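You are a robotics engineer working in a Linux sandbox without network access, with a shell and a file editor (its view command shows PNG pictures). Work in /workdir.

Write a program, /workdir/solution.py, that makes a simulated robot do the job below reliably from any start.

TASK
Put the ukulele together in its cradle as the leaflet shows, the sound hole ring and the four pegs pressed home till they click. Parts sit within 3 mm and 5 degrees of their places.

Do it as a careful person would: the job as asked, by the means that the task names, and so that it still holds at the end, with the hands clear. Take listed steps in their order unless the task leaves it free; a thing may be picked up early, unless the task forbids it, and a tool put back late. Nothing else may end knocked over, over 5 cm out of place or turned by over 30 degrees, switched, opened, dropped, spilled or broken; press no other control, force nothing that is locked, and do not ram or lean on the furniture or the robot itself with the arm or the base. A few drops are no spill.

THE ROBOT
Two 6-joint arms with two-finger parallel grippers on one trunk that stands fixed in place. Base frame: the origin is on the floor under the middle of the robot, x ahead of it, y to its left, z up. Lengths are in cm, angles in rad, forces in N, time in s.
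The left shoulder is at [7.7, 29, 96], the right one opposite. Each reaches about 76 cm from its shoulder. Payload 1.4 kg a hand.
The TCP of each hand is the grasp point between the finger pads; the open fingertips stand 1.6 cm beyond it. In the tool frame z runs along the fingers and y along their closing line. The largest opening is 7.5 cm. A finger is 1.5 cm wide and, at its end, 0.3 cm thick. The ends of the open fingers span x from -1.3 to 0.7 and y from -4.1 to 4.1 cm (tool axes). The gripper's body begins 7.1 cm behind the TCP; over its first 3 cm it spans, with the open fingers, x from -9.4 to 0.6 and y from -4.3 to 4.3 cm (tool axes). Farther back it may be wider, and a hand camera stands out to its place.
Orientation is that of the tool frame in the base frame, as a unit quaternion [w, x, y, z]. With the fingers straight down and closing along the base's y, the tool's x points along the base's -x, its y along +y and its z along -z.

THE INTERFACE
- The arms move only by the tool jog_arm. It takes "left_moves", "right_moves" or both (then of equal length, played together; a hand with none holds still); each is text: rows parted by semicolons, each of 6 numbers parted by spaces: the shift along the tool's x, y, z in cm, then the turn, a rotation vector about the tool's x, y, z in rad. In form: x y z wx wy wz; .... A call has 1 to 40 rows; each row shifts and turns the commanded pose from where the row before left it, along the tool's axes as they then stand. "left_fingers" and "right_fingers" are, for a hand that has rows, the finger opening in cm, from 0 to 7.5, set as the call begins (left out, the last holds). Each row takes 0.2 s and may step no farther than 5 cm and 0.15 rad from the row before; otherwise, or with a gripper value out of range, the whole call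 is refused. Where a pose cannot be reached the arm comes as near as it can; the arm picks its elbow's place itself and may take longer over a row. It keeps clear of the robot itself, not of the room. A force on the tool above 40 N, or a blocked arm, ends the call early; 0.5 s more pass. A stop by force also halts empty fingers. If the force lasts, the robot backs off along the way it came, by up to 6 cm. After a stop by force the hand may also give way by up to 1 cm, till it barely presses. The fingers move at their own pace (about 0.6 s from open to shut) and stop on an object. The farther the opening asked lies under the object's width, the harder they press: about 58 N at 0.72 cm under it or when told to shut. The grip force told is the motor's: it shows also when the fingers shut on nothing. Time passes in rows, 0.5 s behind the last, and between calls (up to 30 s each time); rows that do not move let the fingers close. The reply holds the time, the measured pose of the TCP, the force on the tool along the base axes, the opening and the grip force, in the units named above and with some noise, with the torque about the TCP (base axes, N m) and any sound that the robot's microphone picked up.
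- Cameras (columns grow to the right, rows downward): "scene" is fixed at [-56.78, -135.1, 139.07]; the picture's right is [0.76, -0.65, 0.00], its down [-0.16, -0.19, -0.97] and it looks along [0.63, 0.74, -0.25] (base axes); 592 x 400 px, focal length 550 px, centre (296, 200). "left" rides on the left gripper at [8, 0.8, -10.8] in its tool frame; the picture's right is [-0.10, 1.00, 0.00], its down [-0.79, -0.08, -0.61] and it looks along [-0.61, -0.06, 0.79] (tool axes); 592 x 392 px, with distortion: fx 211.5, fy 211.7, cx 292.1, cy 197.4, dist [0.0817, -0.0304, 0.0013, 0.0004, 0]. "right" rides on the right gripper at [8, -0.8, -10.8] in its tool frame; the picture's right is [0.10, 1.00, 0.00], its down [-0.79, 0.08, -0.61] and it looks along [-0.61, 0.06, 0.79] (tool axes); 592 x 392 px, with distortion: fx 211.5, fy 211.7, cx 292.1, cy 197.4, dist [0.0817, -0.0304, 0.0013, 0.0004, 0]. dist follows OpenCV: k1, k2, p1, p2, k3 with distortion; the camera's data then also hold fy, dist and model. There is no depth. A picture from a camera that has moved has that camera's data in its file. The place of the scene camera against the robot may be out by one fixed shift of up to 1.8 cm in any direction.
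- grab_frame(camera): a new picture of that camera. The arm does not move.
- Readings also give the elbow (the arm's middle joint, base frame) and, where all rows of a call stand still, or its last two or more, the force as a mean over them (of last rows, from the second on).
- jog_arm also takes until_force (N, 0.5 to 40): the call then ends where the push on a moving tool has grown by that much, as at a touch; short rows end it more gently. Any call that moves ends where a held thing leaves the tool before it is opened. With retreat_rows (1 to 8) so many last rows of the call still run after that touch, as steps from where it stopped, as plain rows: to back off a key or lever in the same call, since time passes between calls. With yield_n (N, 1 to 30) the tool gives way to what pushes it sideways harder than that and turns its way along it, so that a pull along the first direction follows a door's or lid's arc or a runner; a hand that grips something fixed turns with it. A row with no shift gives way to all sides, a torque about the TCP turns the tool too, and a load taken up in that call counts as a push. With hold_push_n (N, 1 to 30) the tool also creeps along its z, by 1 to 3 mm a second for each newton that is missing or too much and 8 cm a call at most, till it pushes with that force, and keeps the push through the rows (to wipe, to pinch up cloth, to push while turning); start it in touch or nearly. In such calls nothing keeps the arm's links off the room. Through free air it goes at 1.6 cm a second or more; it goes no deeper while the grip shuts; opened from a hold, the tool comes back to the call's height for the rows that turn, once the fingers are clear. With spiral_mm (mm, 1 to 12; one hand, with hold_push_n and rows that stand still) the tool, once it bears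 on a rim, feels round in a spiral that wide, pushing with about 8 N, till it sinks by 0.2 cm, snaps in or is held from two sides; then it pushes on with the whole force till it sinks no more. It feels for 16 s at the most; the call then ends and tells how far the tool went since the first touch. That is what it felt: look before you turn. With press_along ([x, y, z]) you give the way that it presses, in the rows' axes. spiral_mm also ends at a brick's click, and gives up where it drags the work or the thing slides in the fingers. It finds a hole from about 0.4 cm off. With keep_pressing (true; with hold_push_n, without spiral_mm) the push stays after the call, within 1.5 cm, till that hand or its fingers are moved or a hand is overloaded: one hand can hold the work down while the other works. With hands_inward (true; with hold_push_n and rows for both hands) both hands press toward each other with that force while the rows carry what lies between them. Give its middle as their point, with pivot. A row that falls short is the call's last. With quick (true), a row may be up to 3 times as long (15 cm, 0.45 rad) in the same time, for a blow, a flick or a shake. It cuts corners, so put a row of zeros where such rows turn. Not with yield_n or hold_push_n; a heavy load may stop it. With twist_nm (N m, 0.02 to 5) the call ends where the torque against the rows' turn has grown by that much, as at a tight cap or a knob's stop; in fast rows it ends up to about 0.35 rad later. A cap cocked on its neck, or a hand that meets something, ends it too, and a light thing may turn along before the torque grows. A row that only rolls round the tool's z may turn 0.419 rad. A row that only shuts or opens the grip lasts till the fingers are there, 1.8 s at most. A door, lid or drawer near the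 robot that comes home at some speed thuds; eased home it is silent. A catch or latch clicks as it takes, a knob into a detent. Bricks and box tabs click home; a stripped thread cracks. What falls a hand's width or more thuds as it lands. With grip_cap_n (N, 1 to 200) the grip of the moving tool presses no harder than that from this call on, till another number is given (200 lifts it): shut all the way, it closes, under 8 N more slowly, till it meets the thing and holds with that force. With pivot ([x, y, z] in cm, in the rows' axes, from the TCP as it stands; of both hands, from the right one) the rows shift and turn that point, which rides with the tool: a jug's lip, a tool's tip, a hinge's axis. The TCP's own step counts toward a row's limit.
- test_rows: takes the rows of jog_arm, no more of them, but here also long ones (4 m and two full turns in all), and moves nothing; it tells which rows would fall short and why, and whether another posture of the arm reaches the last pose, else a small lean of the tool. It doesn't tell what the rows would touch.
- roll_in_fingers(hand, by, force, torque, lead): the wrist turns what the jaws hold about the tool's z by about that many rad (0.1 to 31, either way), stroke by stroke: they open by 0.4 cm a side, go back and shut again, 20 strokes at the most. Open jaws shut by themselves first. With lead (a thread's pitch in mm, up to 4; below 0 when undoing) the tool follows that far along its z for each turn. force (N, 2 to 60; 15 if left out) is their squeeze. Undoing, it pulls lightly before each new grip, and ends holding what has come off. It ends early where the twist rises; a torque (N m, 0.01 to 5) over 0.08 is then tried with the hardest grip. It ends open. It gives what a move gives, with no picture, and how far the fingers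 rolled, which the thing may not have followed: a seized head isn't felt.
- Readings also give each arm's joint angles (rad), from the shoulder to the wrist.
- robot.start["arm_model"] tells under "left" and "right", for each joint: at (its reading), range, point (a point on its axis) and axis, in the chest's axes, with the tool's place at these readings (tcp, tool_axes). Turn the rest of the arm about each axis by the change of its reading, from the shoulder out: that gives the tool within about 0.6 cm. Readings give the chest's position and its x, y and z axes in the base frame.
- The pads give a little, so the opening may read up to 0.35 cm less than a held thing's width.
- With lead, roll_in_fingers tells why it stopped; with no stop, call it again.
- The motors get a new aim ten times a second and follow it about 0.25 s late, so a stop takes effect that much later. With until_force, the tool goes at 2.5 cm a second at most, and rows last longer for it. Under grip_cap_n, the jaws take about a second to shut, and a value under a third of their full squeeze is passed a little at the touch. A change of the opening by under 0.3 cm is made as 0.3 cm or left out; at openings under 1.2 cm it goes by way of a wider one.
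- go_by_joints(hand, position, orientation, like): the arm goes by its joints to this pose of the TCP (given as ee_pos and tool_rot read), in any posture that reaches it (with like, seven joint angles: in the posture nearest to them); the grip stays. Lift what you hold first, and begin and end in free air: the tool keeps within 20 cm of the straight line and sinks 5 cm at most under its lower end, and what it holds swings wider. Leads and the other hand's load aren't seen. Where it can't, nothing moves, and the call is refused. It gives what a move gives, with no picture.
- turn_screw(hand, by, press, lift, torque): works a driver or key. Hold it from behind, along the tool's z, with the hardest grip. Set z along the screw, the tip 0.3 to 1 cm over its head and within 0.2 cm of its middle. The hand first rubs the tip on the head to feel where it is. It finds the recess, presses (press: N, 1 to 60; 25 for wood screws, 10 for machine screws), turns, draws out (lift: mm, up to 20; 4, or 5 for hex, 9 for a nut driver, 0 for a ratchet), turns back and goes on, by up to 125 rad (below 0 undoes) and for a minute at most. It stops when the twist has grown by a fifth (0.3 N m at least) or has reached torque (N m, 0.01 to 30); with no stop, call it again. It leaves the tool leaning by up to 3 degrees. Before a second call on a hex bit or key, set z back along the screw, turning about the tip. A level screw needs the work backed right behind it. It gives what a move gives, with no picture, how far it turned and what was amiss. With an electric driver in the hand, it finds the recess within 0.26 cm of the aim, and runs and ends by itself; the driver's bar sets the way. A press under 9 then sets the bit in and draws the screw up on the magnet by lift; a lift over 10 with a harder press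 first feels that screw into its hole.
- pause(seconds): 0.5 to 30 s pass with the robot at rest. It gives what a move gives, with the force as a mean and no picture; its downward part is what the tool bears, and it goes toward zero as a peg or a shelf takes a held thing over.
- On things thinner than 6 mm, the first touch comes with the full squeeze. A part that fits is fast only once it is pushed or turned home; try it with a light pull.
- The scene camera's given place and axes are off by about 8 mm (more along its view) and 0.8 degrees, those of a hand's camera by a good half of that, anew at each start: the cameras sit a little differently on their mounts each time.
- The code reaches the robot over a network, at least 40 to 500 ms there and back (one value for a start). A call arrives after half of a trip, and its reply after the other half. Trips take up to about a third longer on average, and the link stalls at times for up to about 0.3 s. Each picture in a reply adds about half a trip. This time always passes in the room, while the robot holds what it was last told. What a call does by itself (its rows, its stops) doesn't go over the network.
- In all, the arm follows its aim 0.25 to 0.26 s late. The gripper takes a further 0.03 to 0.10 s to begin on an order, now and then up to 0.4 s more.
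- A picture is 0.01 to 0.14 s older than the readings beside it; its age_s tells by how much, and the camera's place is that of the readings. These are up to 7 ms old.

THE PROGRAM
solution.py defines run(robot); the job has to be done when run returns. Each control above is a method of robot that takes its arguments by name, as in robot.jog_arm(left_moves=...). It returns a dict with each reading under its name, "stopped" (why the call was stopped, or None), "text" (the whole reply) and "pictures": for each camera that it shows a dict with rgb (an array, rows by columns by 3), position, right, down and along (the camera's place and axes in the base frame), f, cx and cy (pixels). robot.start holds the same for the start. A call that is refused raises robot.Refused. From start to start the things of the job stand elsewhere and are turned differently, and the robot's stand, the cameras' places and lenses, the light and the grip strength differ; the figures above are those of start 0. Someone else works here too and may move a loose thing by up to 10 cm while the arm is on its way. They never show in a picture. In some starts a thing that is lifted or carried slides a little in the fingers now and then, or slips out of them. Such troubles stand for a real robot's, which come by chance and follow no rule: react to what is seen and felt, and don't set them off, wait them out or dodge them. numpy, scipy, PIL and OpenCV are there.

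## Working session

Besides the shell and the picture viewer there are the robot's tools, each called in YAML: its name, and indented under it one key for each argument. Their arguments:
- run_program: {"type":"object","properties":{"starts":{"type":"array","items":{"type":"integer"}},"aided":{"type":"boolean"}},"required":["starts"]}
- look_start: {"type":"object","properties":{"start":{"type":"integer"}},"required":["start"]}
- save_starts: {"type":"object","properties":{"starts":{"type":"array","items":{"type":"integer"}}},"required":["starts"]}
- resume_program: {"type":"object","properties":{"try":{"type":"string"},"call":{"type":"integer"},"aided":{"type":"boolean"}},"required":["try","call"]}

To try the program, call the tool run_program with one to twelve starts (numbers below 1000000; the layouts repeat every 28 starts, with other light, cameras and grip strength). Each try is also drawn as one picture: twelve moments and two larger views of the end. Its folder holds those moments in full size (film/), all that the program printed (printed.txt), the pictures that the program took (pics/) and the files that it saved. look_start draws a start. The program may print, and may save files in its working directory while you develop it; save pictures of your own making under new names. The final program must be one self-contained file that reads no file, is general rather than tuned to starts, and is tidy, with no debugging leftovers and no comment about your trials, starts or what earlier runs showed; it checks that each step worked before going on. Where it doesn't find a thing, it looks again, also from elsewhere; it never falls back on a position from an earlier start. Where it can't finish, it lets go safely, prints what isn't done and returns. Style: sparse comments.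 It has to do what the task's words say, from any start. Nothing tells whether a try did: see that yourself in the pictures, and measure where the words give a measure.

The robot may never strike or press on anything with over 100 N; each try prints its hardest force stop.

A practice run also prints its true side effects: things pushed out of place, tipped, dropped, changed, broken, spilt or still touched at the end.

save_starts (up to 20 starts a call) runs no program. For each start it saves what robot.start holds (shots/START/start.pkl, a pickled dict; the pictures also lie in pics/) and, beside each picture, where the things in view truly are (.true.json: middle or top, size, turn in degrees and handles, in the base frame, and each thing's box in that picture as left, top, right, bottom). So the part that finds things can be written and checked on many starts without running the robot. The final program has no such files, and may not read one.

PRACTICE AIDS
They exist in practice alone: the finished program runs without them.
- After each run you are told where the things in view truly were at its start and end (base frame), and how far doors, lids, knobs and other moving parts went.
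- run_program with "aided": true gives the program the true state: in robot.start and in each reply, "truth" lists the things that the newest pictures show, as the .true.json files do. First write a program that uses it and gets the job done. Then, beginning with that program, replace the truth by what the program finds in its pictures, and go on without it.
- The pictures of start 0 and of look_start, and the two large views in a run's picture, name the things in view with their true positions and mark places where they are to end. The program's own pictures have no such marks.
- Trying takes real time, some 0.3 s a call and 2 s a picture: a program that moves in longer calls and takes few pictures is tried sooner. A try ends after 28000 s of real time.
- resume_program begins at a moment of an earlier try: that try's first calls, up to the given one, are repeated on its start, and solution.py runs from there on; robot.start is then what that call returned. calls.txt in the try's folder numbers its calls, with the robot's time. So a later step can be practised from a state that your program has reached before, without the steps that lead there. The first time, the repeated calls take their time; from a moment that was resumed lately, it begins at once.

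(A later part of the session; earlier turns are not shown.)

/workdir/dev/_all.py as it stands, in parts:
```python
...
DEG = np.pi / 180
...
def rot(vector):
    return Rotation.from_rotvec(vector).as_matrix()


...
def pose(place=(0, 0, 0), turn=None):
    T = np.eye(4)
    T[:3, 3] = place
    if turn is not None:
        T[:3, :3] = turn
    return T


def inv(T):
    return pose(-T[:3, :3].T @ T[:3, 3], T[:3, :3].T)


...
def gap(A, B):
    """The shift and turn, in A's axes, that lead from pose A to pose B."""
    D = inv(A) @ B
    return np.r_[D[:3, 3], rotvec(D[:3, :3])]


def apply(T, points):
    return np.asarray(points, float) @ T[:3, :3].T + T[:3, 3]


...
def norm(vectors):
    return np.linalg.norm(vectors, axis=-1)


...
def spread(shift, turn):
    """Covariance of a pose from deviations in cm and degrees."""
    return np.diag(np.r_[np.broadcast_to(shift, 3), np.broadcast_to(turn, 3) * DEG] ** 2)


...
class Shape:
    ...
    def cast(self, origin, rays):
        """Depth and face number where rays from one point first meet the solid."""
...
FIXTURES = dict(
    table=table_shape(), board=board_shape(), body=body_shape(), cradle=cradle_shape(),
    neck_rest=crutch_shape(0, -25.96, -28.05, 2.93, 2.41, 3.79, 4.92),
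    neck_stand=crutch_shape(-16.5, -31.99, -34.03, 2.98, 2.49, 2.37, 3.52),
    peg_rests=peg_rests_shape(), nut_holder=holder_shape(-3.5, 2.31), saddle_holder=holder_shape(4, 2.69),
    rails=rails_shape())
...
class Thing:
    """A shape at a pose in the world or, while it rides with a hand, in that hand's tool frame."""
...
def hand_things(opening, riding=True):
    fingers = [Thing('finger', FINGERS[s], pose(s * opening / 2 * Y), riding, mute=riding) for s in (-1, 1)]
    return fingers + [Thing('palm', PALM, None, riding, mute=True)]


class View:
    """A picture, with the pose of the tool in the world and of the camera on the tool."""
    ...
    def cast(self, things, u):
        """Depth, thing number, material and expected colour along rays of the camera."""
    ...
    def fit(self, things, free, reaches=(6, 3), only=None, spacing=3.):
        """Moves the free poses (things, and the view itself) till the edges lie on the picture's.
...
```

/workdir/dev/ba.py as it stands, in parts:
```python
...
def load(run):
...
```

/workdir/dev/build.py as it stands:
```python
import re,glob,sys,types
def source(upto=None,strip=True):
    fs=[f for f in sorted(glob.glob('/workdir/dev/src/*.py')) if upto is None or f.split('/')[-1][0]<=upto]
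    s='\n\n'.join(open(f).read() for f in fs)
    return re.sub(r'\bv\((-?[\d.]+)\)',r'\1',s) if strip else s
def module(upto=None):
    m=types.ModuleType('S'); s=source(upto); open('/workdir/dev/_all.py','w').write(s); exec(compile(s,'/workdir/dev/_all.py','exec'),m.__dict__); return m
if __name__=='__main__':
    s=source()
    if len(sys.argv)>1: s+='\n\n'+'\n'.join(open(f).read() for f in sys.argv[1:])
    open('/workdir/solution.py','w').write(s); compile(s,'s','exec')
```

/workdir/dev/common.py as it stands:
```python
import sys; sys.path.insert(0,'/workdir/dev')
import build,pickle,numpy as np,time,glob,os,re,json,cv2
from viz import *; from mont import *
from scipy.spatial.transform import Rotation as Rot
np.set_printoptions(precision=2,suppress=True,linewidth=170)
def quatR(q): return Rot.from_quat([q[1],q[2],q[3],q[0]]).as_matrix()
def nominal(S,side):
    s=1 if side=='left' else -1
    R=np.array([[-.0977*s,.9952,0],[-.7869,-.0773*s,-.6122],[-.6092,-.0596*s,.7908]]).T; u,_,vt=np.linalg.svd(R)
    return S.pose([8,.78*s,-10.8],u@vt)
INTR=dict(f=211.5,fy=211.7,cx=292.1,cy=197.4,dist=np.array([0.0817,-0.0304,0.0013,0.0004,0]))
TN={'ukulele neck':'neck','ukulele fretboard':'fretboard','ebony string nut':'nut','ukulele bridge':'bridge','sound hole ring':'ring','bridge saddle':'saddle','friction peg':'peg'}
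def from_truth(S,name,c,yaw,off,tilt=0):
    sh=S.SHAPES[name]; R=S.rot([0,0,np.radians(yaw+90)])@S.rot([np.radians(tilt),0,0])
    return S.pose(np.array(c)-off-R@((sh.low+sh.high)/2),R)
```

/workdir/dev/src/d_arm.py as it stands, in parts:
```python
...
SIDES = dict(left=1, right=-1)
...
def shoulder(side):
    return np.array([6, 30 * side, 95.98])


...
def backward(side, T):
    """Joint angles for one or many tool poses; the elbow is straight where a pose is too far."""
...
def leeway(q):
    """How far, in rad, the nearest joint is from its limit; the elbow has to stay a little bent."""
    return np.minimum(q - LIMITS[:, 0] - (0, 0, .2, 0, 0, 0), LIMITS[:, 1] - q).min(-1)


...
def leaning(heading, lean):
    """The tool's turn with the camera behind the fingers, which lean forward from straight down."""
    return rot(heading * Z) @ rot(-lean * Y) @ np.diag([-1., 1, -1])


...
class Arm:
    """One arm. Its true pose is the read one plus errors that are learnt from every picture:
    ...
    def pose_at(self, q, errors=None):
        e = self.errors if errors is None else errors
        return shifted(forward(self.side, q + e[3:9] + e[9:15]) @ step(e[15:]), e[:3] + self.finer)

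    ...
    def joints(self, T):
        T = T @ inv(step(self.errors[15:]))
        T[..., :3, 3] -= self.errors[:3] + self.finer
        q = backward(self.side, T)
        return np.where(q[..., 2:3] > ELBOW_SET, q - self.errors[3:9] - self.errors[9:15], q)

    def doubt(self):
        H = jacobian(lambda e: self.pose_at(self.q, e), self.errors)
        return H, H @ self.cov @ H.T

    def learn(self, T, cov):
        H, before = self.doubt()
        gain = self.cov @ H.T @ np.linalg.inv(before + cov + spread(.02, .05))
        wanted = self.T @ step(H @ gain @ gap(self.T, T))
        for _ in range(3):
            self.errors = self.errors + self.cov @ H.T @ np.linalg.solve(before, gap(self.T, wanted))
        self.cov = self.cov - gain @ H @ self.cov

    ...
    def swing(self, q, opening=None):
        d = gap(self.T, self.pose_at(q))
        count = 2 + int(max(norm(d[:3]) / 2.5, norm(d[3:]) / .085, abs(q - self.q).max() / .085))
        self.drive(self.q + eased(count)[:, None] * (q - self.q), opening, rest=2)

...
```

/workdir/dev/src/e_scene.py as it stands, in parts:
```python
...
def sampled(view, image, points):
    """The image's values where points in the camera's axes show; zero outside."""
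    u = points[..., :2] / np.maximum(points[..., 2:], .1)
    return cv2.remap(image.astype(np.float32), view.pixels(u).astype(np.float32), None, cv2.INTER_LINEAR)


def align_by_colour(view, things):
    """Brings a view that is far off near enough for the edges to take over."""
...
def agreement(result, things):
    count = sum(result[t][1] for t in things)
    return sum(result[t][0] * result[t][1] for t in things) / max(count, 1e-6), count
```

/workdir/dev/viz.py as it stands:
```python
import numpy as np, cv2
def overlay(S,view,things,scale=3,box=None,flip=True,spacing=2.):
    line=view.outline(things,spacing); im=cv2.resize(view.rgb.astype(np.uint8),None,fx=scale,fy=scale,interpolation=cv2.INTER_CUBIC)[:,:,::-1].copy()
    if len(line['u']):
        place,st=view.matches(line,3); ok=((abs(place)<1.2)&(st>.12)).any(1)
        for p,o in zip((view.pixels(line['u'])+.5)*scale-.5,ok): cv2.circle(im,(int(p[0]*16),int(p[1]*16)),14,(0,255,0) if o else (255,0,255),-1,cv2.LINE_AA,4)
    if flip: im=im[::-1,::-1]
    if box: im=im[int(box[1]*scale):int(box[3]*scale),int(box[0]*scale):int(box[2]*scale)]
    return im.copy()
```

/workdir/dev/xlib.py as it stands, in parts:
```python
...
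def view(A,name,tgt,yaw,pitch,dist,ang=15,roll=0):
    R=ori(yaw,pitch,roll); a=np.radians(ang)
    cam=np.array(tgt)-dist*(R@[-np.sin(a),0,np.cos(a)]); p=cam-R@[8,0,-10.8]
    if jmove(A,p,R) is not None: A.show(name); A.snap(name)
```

```bash
cd /workdir; cat >> dev/src/e_scene.py <<'E'


def template(shape, turn):
    """Points and materials of a lying part's upper faces, and points round it."""
    corners = shape.edges[:, 0] @ turn.T
    low, high = corners.min(0), corners.max(0)
    grid = np.stack(np.meshgrid(*[np.arange(low[k] - 1.05, high[k] + 1.1, .1) for k in (0, 1)]), -1)
    rays = np.c_[grid.reshape(-1, 2), np.full(grid[..., 0].size, -300.)]
    depth, face = shape.cast(300 * turn[2], rays @ turn)
    inside = np.isfinite(depth)
    away = cv2.distanceTransform((~inside).reshape(grid.shape[:2]).astype(np.uint8), cv2.DIST_L2, 3).ravel()
    random = np.random.default_rng(0)
    top, around = (random.choice(np.flatnonzero(m), n) for m, n in ((inside, 110), ((away > 6) & (away < 9), 50)))
    materials = shape.materials[face[top]]
    return (np.c_[rays[top, :2], 300 * (1 - depth[top]) - low[2]], materials,
            np.c_[rays[around, :2], np.full(50, (high[2] - low[2]) / 2)], np.bincount(materials).argmax(), -low[2])


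def candidates(view, evidence, shape, turn, floor, count):
    """The likeliest poses of a part that lies at some height, turned any way about the vertical."""
    cell, pad = .2, 160
    top, materials, around, main, rise = template(shape, turn)
    plan = np.stack(np.meshgrid(np.arange(-34, 18, cell), np.arange(-64, 42, cell), indexing='ij'), -1)
    to_camera, maps = inv(view.T @ view.mount), {}
    keys = [(m, z, 1) for m, z in zip(materials, np.round(2 * top[:, 2]) / 2)] + [(main, z, -1) for z in around[:, 2]]
    for m, z, sign in set(keys):
        seen = sampled(view, evidence[m], apply(to_camera, np.dstack([plan, np.full(plan.shape[:2], floor + z)])))
        maps[m, z, sign] = np.pad(seen / len(top) if sign > 0 else -.7 * np.maximum(seen, 0) / len(around), pad)
    yaws = np.arange(0, 360, 4 if norm(shape.high - shape.low) > 15 else 12) * DEG
    score = np.zeros((len(yaws), *plan[::2, ::2].shape[:2]), np.float32)
    for total, yaw in zip(score, yaws):
        for key, (i, j) in zip(keys, np.round(np.r_[top, around] @ rot(yaw * Z)[:2].T / cell).astype(int) + pad):
            total += maps[key][i:i + plan.shape[0]:2, j:j + plan.shape[1]:2]
    for _ in range(count):
        k, i, j = np.unravel_index(score.argmax(), score.shape)
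        if score[k, i, j] < .5:
            return
        yield pose((*plan[2 * i, 2 * j], floor + rise), rot(yaws[k] * Z) @ turn), score[k, i, j]
        score[np.cos(yaws - yaws[k]) > 0, max(i - 4, 0):i + 5, max(j - 4, 0):j + 5] = 0
E
cat > dev/run_survey.py <<'E'
import pickle
def run(robot):
    out=[]; arms=[Arm(robot,n) for n in SIDES]
    fix=[Thing(n,s,mute=n in('table','rails')) for n,s in FIXTURES.items()]
    for arm in arms:
        s=arm.side; name=arm.name
        def shot(tag):
            pic=robot.grab_frame(camera=name)['pictures'][name]; out.append((tag,name,arm.q,arm.finer,arm.mount,pic)); return pic
        arm.swing(backward(s,pose((20,52*s,97),leaning(60*s*DEG,-15*DEG))),7.5); pic=shot('floor')
        v=View(pic,arm.mount,np.eye(4)); v.cov=spread(.35,.25); v.fit(hand_things(arm.opening,False),[v],(16,10,6,3,2)); arm.mount=v.T
        arm.swing(backward(s,pose((40,24*s+3,96),leaning(0,16*DEG)))); pic=shot('wide')
        def loc(pic,rough):
            v=View(pic,arm.T,arm.mount); v.cov=arm.doubt()[1]+spread(.1,.2); th=fix+hand_things(arm.opening)
            if rough: align_by_colour(v,th); v.cov=spread(1.5,3)
            r=v.fit(th,[v],(16,10,6,3)); print(name,np.round(agreement(r,fix),2),np.round(gap(arm.T,v.T),2)); arm.learn(v.T,v.cov)
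        loc(pic,True)
        for tgt,z,lean in ((((-13,14),15,5),((3,20),13,25),((-13,-4),15,5)) if s>0 else (((-14,-16),17,5),((-9,-38),17,10))):
            for lean in range(lean,60,5):
                p=np.r_[tgt,z]; d=p-shoulder(s)-arm.errors[:3]; h=np.arctan2(d[1],d[0]); R=leaning(h,lean*DEG)
                ray=R@rot(-18*DEG*Y)@Z; cam=np.r_[tgt,0]-ray*(z+10); q=arm.joints(pose(cam-R@arm.mount[:3,3],R))
                if leeway(q)>.1 and arm.pose_at(q)[2,3]>10: break
            else: continue
            arm.swing(q); loc(shot('near'),False)
        print(np.round(arm.errors[:3],1),np.round(arm.errors[3:9]/DEG,1))
        arm.swing(backward(s,pose((22,42*s,98),leaning(30*s*DEG,0))))
    pickle.dump(out,open('survey.pkl','wb'))
E
python dev/build.py dev/run_survey.py; python - <<'E'
import sys; sys.path.insert(0,'dev')
from common import *
S=build.module('e')
for st in (13,22,16):
  o=pickle.load(open(f'runs/014_start{st}/survey.pkl','rb'))
  for i in (2,5):
    name,q,finer,mount,pic=o[i]
    class R: start=pickle.load(open(f'shots/{st}/start.pkl','rb'))
    arm=S.Arm(R,name); arm.q=q; arm.finer=finer
    v=S.View(pic,arm.mount,np.eye(4)); v.cov=S.spread(.35,.25); v.fit(S.hand_things(7.5,False),[v],(16,10,6,3,2)); arm.mount=v.T
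    fix=[S.Thing(n,s,mute=n in('table','rails')) for n,s in S.FIXTURES.items()]; th=fix+S.hand_things(7.5)
    v=S.View(pic,arm.T,arm.mount); v.cov=arm.doubt()[1]; t=time.time(); S.align_by_colour(v,th); T1=v.T; v.cov=S.spread(1.5,3); t1=time.time()
    r=v.fit(th,[v],(16,10,6,3)); arm.learn(v.T,v.cov); print(st,name,S.agreement(r,fix),S.gap(T1,v.T),t1-t,time.time()-t1,arm.errors[:3],S.gap(arm.T,v.T))
E
```

```text
13 left (np.float64(0.824786324786325), np.float64(514.8000000000004)) [-0.6   1.5   2.32  0.05 -0.02  0.02] 0.5608830451965332 0.04932904243469238 [-49.23 -22.55 -74.88] [ 0.  0.  0.  0. -0.  0.]
13 right (np.float64(0.6466819221967961), np.float64(437.0)) [-6.   -0.02  2.51 -0.04  0.14 -0.06] 0.48601317405700684 0.044915199279785156 [-48.79 -22.67 -74.91] [ 0.  0.  0.  0. -0. -0.]
22 left (np.float64(0.7643652561247215), np.float64(448.99999999999994)) [-1.02  0.73  1.8   0.03  0.    0.01] 0.45816707611083984 0.04759526252746582 [-67.89 -12.88 -74.81] [-0.  0. -0. -0.  0.  0.]
22 right (np.float64(0.5989562424729024), np.float64(498.20000000000005)) [-5.28 -1.52  0.69 -0.04  0.1  -0.07] 0.42983555793762207 0.0511469841003418 [-68.76 -12.19 -74.93] [ 0.  0. -0.  0. -0.  0.]
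16 left (np.float64(0.738038844149692), np.float64(422.19999999999993)) [-1.12  0.4   0.55  0.02  0.03  0.01] 0.4780080318450928 0.04440426826477051 [-57.39  -2.54 -74.85] [-0.  0. -0.  0.  0.  0.]
16 right (np.float64(0.7763237979306146), np.float64(657.2000000000004)) [-1.03 -0.26  0.3  -0.01  0.03 -0.01] 0.5436434745788574 0.06176447868347168 [-57.78  -3.06 -74.86] [-0.  0. -0.  0.  0.  0.]
```

```bash
cd /workdir; ls dev dev/src runs; wc -l dev/src/*.py
```

```text
dev:
__pycache__
_all.py
b_shapes_0.bak
ba.py
build.py
common.py
fing.py
fitfing.py
fitpar.py
kin1.py
layouts.py
m.png
m2.png
mont.py
ortho.py
ov
pts.py
run_fing.py
run_parts.py
run_survey.py
src
t1.py
tab.py
views.pkl
views2.pkl
viz.py
xlib.py

dev/src:
a_base.py
b_shapes.py
c_vision.py
d_arm.py
e_scene.py

runs:
002_start1
004_start13
005_start13
006_start41
008_start181
009_start27
010_start27
011_start10
011_start4
011_start7
012_start13
012_start27
013_start27
014_start13
014_start16
014_start22
   65 dev/src/a_base.py
  269 dev/src/b_shapes.py
  161 dev/src/c_vision.py
  169 dev/src/d_arm.py
   95 dev/src/e_scene.py
  759 total
```

```bash
cd /workdir; cat dev/src/a_base.py dev/src/b_shapes.py
```

```text
"""Assembles the ukulele kit.

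Lengths are in cm. The world frame is the work board's: its origin lies on the board under the
middle of the body, x points away from the robot, y to the body's tail, z up.
"""
import itertools

import cv2
import numpy as np
from scipy.spatial import ConvexHull, cKDTree
from scipy.spatial.transform import Rotation

DEG = np.pi / 180
X, Y, Z = np.eye(3)


def rot(vector):
    return Rotation.from_rotvec(vector).as_matrix()


def rotvec(matrix):
    return Rotation.from_matrix(matrix).as_rotvec()


def pose(place=(0, 0, 0), turn=None):
    T = np.eye(4)
    T[:3, 3] = place
    if turn is not None:
        T[:3, :3] = turn
    return T


def inv(T):
    return pose(-T[:3, :3].T @ T[:3, 3], T[:3, :3].T)


def step(d):
    return pose(d[:3], rot(d[3:]))


def gap(A, B):
    """The shift and turn, in A's axes, that lead from pose A to pose B."""
    D = inv(A) @ B
    return np.r_[D[:3, 3], rotvec(D[:3, :3])]


def apply(T, points):
    return np.asarray(points, float) @ T[:3, :3].T + T[:3, 3]


def shifted(T, by):
    return pose(T[:3, 3] + by, T[:3, :3])


def norm(vectors):
    return np.linalg.norm(vectors, axis=-1)


def unit(vectors):
    return vectors / (norm(vectors)[..., None] + 1e-12)


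def spread(shift, turn):
    """Covariance of a pose from deviations in cm and degrees."""
    return np.diag(np.r_[np.broadcast_to(shift, 3), np.broadcast_to(turn, 3) * DEG] ** 2)
# ---------------------------------------------------------------- shapes

FELT, WOOD, ROSE, BONE, BLACK, MAPLE, CREAM, TABLE, BRASS, HAND, DARK, ROOM = range(12)
COLOURS = np.array([(77, 100, 118), (163, 93, 52), (76, 52, 42), (195, 190, 175), (38, 38, 40),
                    (157, 127, 82), (186, 166, 131), (134, 103, 77), (165, 120, 30), (58, 56, 53),
                    (36, 16, 5), (150, 140, 115)], float)


def area_vector(loop):
    return np.cross(loop, np.roll(loop, -1, -2)).sum(-2) / 2


def level(outline, z):
    return np.c_[outline, np.full(len(outline), z)]


def circle(radius, x=0., y=0., n=12):
    a = (np.arange(n) + .5) * 2 * np.pi / n
    return np.c_[np.cos(a), np.sin(a)] * radius * (1 + 3.3 / n ** 2) + (x, y)


def rectangle(x0, x1, y0, y1):
    return np.array([(x0, y0), (x1, y0), (x1, y1), (x0, y1)], float)


def mirrored(half):
    half = np.array(half, float)
    return np.r_[half, half[::-1] * (-1, 1)]


def rounded(line):
    pairs = np.stack([.75 * line[:-1] + .25 * line[1:], .25 * line[:-1] + .75 * line[1:]], 1)
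    return np.r_[line[:1], pairs.reshape(-1, 2)[1:-1], line[-1:]]


class Shape:
    """A solid as flat faces, with the edges between them."""

    def __init__(self):
        self.faces, self.edges, self.bold = [], [], None

    def loft(self, rings, material, bore=None):
        rings = np.array(rings, float)
        axis = unit(area_vector(rings[0]))
        if axis @ (rings[-1] - rings[0]).sum(0) < 0:
            rings, axis = rings[:, ::-1], -axis
        walls = [rings]
        if bore is not None:
            bore = np.array(bore, float)
            walls.append(bore[:, ::-1] if area_vector(bore[0]) @ axis > 0 else bore)
        self.faces.append(([w[0][::-1] for w in walls], -axis, material))
        self.faces.append(([w[-1] for w in walls], axis, material))
        for w in walls:
            ahead = np.roll(w, -1, 1)
            quads = np.stack([w[:-1], ahead[:-1], ahead[1:], w[1:]], 2)
            normals = unit(area_vector(quads))
            self.faces += [([q], n, material) for q, n in zip(quads.reshape(-1, 4, 3), normals.reshape(-1, 3))]
            cap = np.broadcast_to(axis, normals[:1].shape)
            around = np.stack([w, ahead, np.r_[-cap, normals], np.r_[normals, cap]], 2)
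            along = np.stack([w[:-1], w[1:], np.roll(normals, 1, 1), normals], 2)
            self.edges += [around.reshape(-1, 4, 3), along.reshape(-1, 4, 3)]
        return self

    def prism(self, outline, z0, z1, material, bore=None):
        bore = None if bore is None else [level(bore, z0), level(bore, z1)]
        return self.loft([level(outline, z0), level(outline, z1)], material, bore)

    def box(self, x0, x1, y0, y1, z0, z1, material):
        return self.prism(rectangle(x0, x1, y0, y1), z0, z1, material)

    def pin(self, x, y, z):
        return self.loft([level(circle(r, x, y, 8), z + h) for r, h in ((v(0.22), 0), (v(0.21), v(0.36)), (v(0.16), v(0.52)))], BONE)

    def mark(self, loop, normal, material, hole=None):
        loops = [l if (area_vector(l) @ normal > 0) == (k == 0) else l[::-1]
                 for k, l in enumerate([loop] if hole is None else [loop, hole])]
        loops = [l + .004 * normal for l in loops]
        self.faces.append((loops, normal, material))
        for l in loops:
            self.edges.append(np.stack([l, np.roll(l, -1, 0), 0 * l + normal, 0 * l - normal], 1))
        return self

    def done(self):
        fans = [[(f[0][0], a, b) for l in f for a, b in zip(l, np.roll(l, -1, 0))][1:] if len(f) > 1 else
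                [(f[0][0], a, b) for a, b in zip(f[0][1:-1], f[0][2:])] for f, _, _ in self.faces]
        self.triangles = np.array([t for fan in fans for t in fan])
        self.counts = np.array([len(fan) for fan in fans])
        self.centres = np.array([f[0].mean(0) for f, _, _ in self.faces])
        self.normals = np.array([n for _, n, _ in self.faces])
        self.materials = np.array([m for _, _, m in self.faces])
        self.edges = np.concatenate(self.edges)
        self.sharp = (self.edges[:, 2] * self.edges[:, 3]).sum(1) < .65
        self.low, self.high = self.edges[:, :2].min((0, 1)), self.edges[:, :2].max((0, 1))
        return self

    def cast(self, origin, rays):
        """Depth and face number where rays from one point first meet the solid."""
        depth, face = np.full(len(rays), np.inf), np.zeros(len(rays), int)
        ends = (np.array([self.low - .01, self.high + .01]) - origin)[:, None] / (rays + 1e-12)
        near = np.flatnonzero(ends.max(0).min(1) > np.maximum(ends.min(0).max(1), 0))
        height = ((self.centres - origin) * self.normals).sum(1)
        front = np.flatnonzero(height < 0)
        if len(near) and len(front):
            corners = self.triangles[np.repeat(height < 0, self.counts)] - origin
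            sides = np.cross(corners, np.roll(corners, -1, 1))
            volume = (sides[:, 0] * corners[:, 2]).sum(1)
            sign = np.where(abs(volume) > 1e-9, np.sign(volume), 0)
            sides, d = (sides * sign[:, None, None]).astype(np.float32), rays[near].T.astype(np.float32)
            inside = (sides[:, 0] @ d >= 0) & (sides[:, 1] @ d >= 0) & (sides[:, 2] @ d >= 0)
            starts = np.cumsum(self.counts[front]) - self.counts[front]
            f, r = np.nonzero(np.add.reduceat(inside * sign.astype(np.int8)[:, None], starts, dtype=np.int8))
            f, r = front[f], near[r]
            t = abs(height[f] / ((self.normals[f] * rays[r]).sum(1) - 1e-12))
            order = np.argsort(-t)
            depth[r[order]], face[r[order]] = t[order], f[order]
        return depth, face


TOP = 5.6
TABLE_Z = -.9
SOUND_HOLE_Y = v(-3.54)
BRIDGE_PIN = (v(2.8), v(5.14))
NECK_PINS = (v(-3.31), v(-14.93))
NECK_DEPTH = v(4.15)
GROOVE = (v(-17.87), v(-18.47))
HEAD_HALF = 2.3
PEG_HOLES = v(-21.08) + v(-2.12) * np.arange(4)
PEG_HOLE_Z = v(-1.01)
PEG_RESTS = -6.7 + 4.2 * np.arange(4)


def board_shape():
    s = Shape().box(-22.5, 9.5, -54, 26, TABLE_Z, 0, TABLE).done()
    s.materials[1] = FELT
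    return s


def table_shape():
    return Shape().box(-29, 50, -90, 60, TABLE_Z - 3, TABLE_Z, TABLE).done()


def body_shape():
    side = rounded(np.array([
        (.5, v(11.84)), (2, v(11.74)), (3.6, v(11.41)), (5, v(10.77)), (v(6.34), 9.8), (v(7.35), 8.4), (v(7.82), 6.8),
        (v(7.98), 5.2), (v(7.63), 3.5), (v(7.05), 1.8), (v(6.25), 0), (v(5.39), -1.4), (v(5.1), -2.7), (v(5.49), -4.2),
        (v(5.79), -6), (v(6.13), -7.8), (v(5.81), -9.2), (v(5.2), -10.4), (4.1, v(-11.36)), (2.8, v(-11.9)), (2, -12)]))
    s = Shape().prism(mirrored(side), 0, TOP - NECK_DEPTH, WOOD)
    s.prism(mirrored(np.r_[side, [(v(0.79), -12), (v(1.19), v(-10.41))]]), TOP - NECK_DEPTH, TOP, WOOD)
    s.mark(level(circle(v(2.12), 0, SOUND_HOLE_Y, 24), TOP), Z, DARK)
    return s.pin(BRIDGE_PIN[0], BRIDGE_PIN[1], TOP).pin(-BRIDGE_PIN[0], BRIDGE_PIN[1], TOP).done()


def cradle_shape():
    s, height, radius = Shape(), v(2.12), v(0.73)
    for x, y in ((v(6.21), v(-2.2)), (v(5.64), v(-11.33)), (v(6.91), v(10.54))):
        s.prism(circle(radius, x, y), 0, height, MAPLE).prism(circle(radius, -x, y), 0, height, MAPLE)
    return s.done()


def crutch_shape(x, y0, y1, outer, inner, seat, top):
    outline = mirrored([(outer, 0), (outer, top), (inner, top), (inner, seat)]) + (x, 0)
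    return Shape().loft([level(outline, y)[:, [0, 2, 1]] for y in (y0, y1)], MAPLE).done()


def peg_rests_shape():
    s, fork = Shape(), mirrored([(v(0.78), 0), (v(0.8), v(1.72)), (v(0.42), v(1.73)), (.3, 1.3)])
    y0, y1, half, y2, y3, top = v(-45.2), v(-46.04), v(0.38), v(-49.93), v(-51.31), v(1.25)
    for x in PEG_RESTS:
        s.loft([level(fork + (x, 0), y)[:, [0, 2, 1]] for y in (y0, y1)], MAPLE)
        s.box(x - half, x + half, y3, y2, 0, top, MAPLE)
    return s.done()


def holder_shape(x, length):
    return Shape().box(x - length, x + length, 19.7, 21.3, 0, v(1.06), MAPLE).done()


def rails_shape():
    return Shape().box(-19.8, -16.2, 19, 20, 0, .8, MAPLE).box(-19.8, -16.2, 4, 5, 0, .8, MAPLE).done()


def neck_shape():
    """Origin: the middle of the shoulder's top edge."""
    def section(y, half, side, depth, foot, top=0.):
        return level(mirrored([(half, top), (half, -side), (.8 * half + .2 * foot, -.4 * side - .6 * depth), (foot, -depth)]), y)[:, [0, 2, 1]]

    wide, narrow, thick, floor = v(2.2), v(1.81), v(1.82), v(-0.32)
    half = lambda y: wide + (narrow - wide) * y / GROOVE[0]
    s = Shape().loft([section(0, wide, v(0.87), NECK_DEPTH, v(0.65)), section(-1.5, half(-1.5), v(0.56), NECK_DEPTH, v(0.9)),
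                      section(-3.2, half(-3.2), v(0.66), v(1.53), v(0.9)), section(-5, half(-5), v(0.48), v(1.28), v(1)),
                      section(GROOVE[0], narrow, v(0.28), v(1.57), v(0.57))], WOOD)
    s.prism(mirrored([(v(1.15), 1.5), (v(0.77), 0)]), -NECK_DEPTH, 0, WOOD)
    s.box(-narrow, narrow, GROOVE[1], GROOVE[0], -thick, floor, WOOD)
    head = mirrored([(narrow, GROOVE[1]), (HEAD_HALF, v(-19.85)), (HEAD_HALF, v(-28.94)), (v(0.74), -30)])
    half_slot, y0, y1 = v(1.19), v(-20.19), v(-28.37)
    s.prism(head, -thick, 0, WOOD, mirrored([(half_slot - .25, y0), (half_slot, y0 - .25), (half_slot, y1 + .25), (half_slot - .25, y1)]))
    for k, y in enumerate(PEG_HOLES):
        for side in (-1, 1):
            ring = lambda r: level(circle(r, y, PEG_HOLE_Z), side * HEAD_HALF)[:, [2, 0, 1]]
            s.mark(ring(v(0.37)), side * X, DARK)
            if (k % 2 == 0) == (side < 0):
                s.mark(ring(v(0.58)), side * X, BRASS, ring(.36))
    return s.pin(0, NECK_PINS[0], 0).pin(0, NECK_PINS[1], 0).done()


def fretboard_shape():
    """Origin: on the underside, over the neck's origin."""
    end, top = v(-17.91), v(0.52)
    s = Shape().prism(mirrored([(v(2.26), end + 21), (v(1.78), end)]), 0, top, ROSE)
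    for y in NECK_PINS:
        s.mark(level(circle(v(0.22), 0, y), top), Z, DARK)
    s.bold, half = sum(map(len, s.edges)), .07
    for y in v(-17.92) + v(34.57) * (1 - 2 ** (-np.arange(1, 16) / 12)):
        s.mark(level(rectangle(-1.75, 1.75, y - half, y + half), top + .04), Z, BONE)
    return s.done()


def strip_shape(length, thickness, material):
    return Shape().box(-length / 2, length / 2, -thickness / 2, thickness / 2, 0, 1.1, material).done()


def ring_shape():
    """Origin: the middle of the flange's underside."""
    top, foot, inner = v(0.32), v(-0.78), circle(v(1.77), n=28)
    outside = [level(circle(r, n=28), z) for r, z in ((2.08, foot), (2.08, 0), (2.8, 0), (2.8, top))]
    s = Shape().loft(outside, BONE, [level(inner, foot), level(inner, top)])
    return s.mark(level(circle(v(2.37), n=28), top), Z, BLACK, level(circle(v(2.19), n=28), top)).done()


def bridge_shape():
    """Origin: on the underside, between the pin holes."""
    top, y0, y1 = v(0.8), v(-1.1), v(1.07)
    s = Shape().prism(mirrored([(3.25, y0), (3.4, y0 + .15), (3.4, y1 - .15), (3.25, y1)]), 0, top, ROSE)
    s.box(-v(2.22), v(2.14), v(0.3), v(1.03), top, v(0.91), CREAM)
    s.mark(level(rectangle(-v(2.25), v(2.23), v(-0.69), v(-0.33)), top), Z, DARK)
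    for x in (-BRIDGE_PIN[0], BRIDGE_PIN[0]):
        s.mark(level(circle(v(0.22), x, 0), top), Z, DARK)
    return s.done()


def peg_shape():
    """Origin: the tip; the peg points along x."""
    turned = ((0, v(0.2)), (v(-0.27), v(0.29)), (v(-4.35), v(0.34)), (v(-4.38), v(0.53)), (v(-4.67), v(0.52)), (-5.1, v(0.41)))
    s = Shape().loft([level(circle(r), x)[:, [2, 0, 1]] for x, r in turned], BLACK)
    button = mirrored([(v(0.43), v(-5.12)), (.95, v(-5.69)), (.95, v(-6.88)), (v(0.45), -7.3)])[:, ::-1]
    return s.prism(button, -v(0.31), v(0.32), BONE).done()


def finger_shape(side):
    """In the tool's axes, with the pad at y = 0."""
    cuts = ((v(1.49), v(0.62), v(-0.58), v(-0.01), v(0.26)), (v(-1.13), v(0.61), v(-2.84), v(0.05), v(0.73)), (-5.5, .6, v(-6.25), v(0.38), v(2.56)))
    return Shape().loft([level(rectangle(back, front, side * pad, side * thick), z) for z, front, back, pad, thick in cuts], HAND).done()


def palm_shape():
    s = Shape().box(-9.4, .9, -7, 7, -10, -5, HAND)
    return s.prism(circle(3.2, -4.4), -20, -10, HAND).done()


FIXTURES = dict(
    table=table_shape(), board=board_shape(), body=body_shape(), cradle=cradle_shape(),
    neck_rest=crutch_shape(0, v(-25.96), v(-28.05), v(2.93), v(2.41), v(3.79), v(4.92)),
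    neck_stand=crutch_shape(-16.5, v(-31.99), v(-34.03), v(2.98), v(2.49), v(2.37), v(3.52)),
    peg_rests=peg_rests_shape(), nut_holder=holder_shape(-3.5, v(2.31)), saddle_holder=holder_shape(4, v(2.69)),
    rails=rails_shape())
SHAPES = dict(neck=neck_shape(), fretboard=fretboard_shape(), nut=strip_shape(3.6, v(0.51), BLACK), ring=ring_shape(),
              bridge=bridge_shape(), saddle=strip_shape(4.4, v(0.3), BONE), peg=peg_shape())
FINGERS = {side: finger_shape(side) for side in (-1, 1)}
PALM = palm_shape()
```

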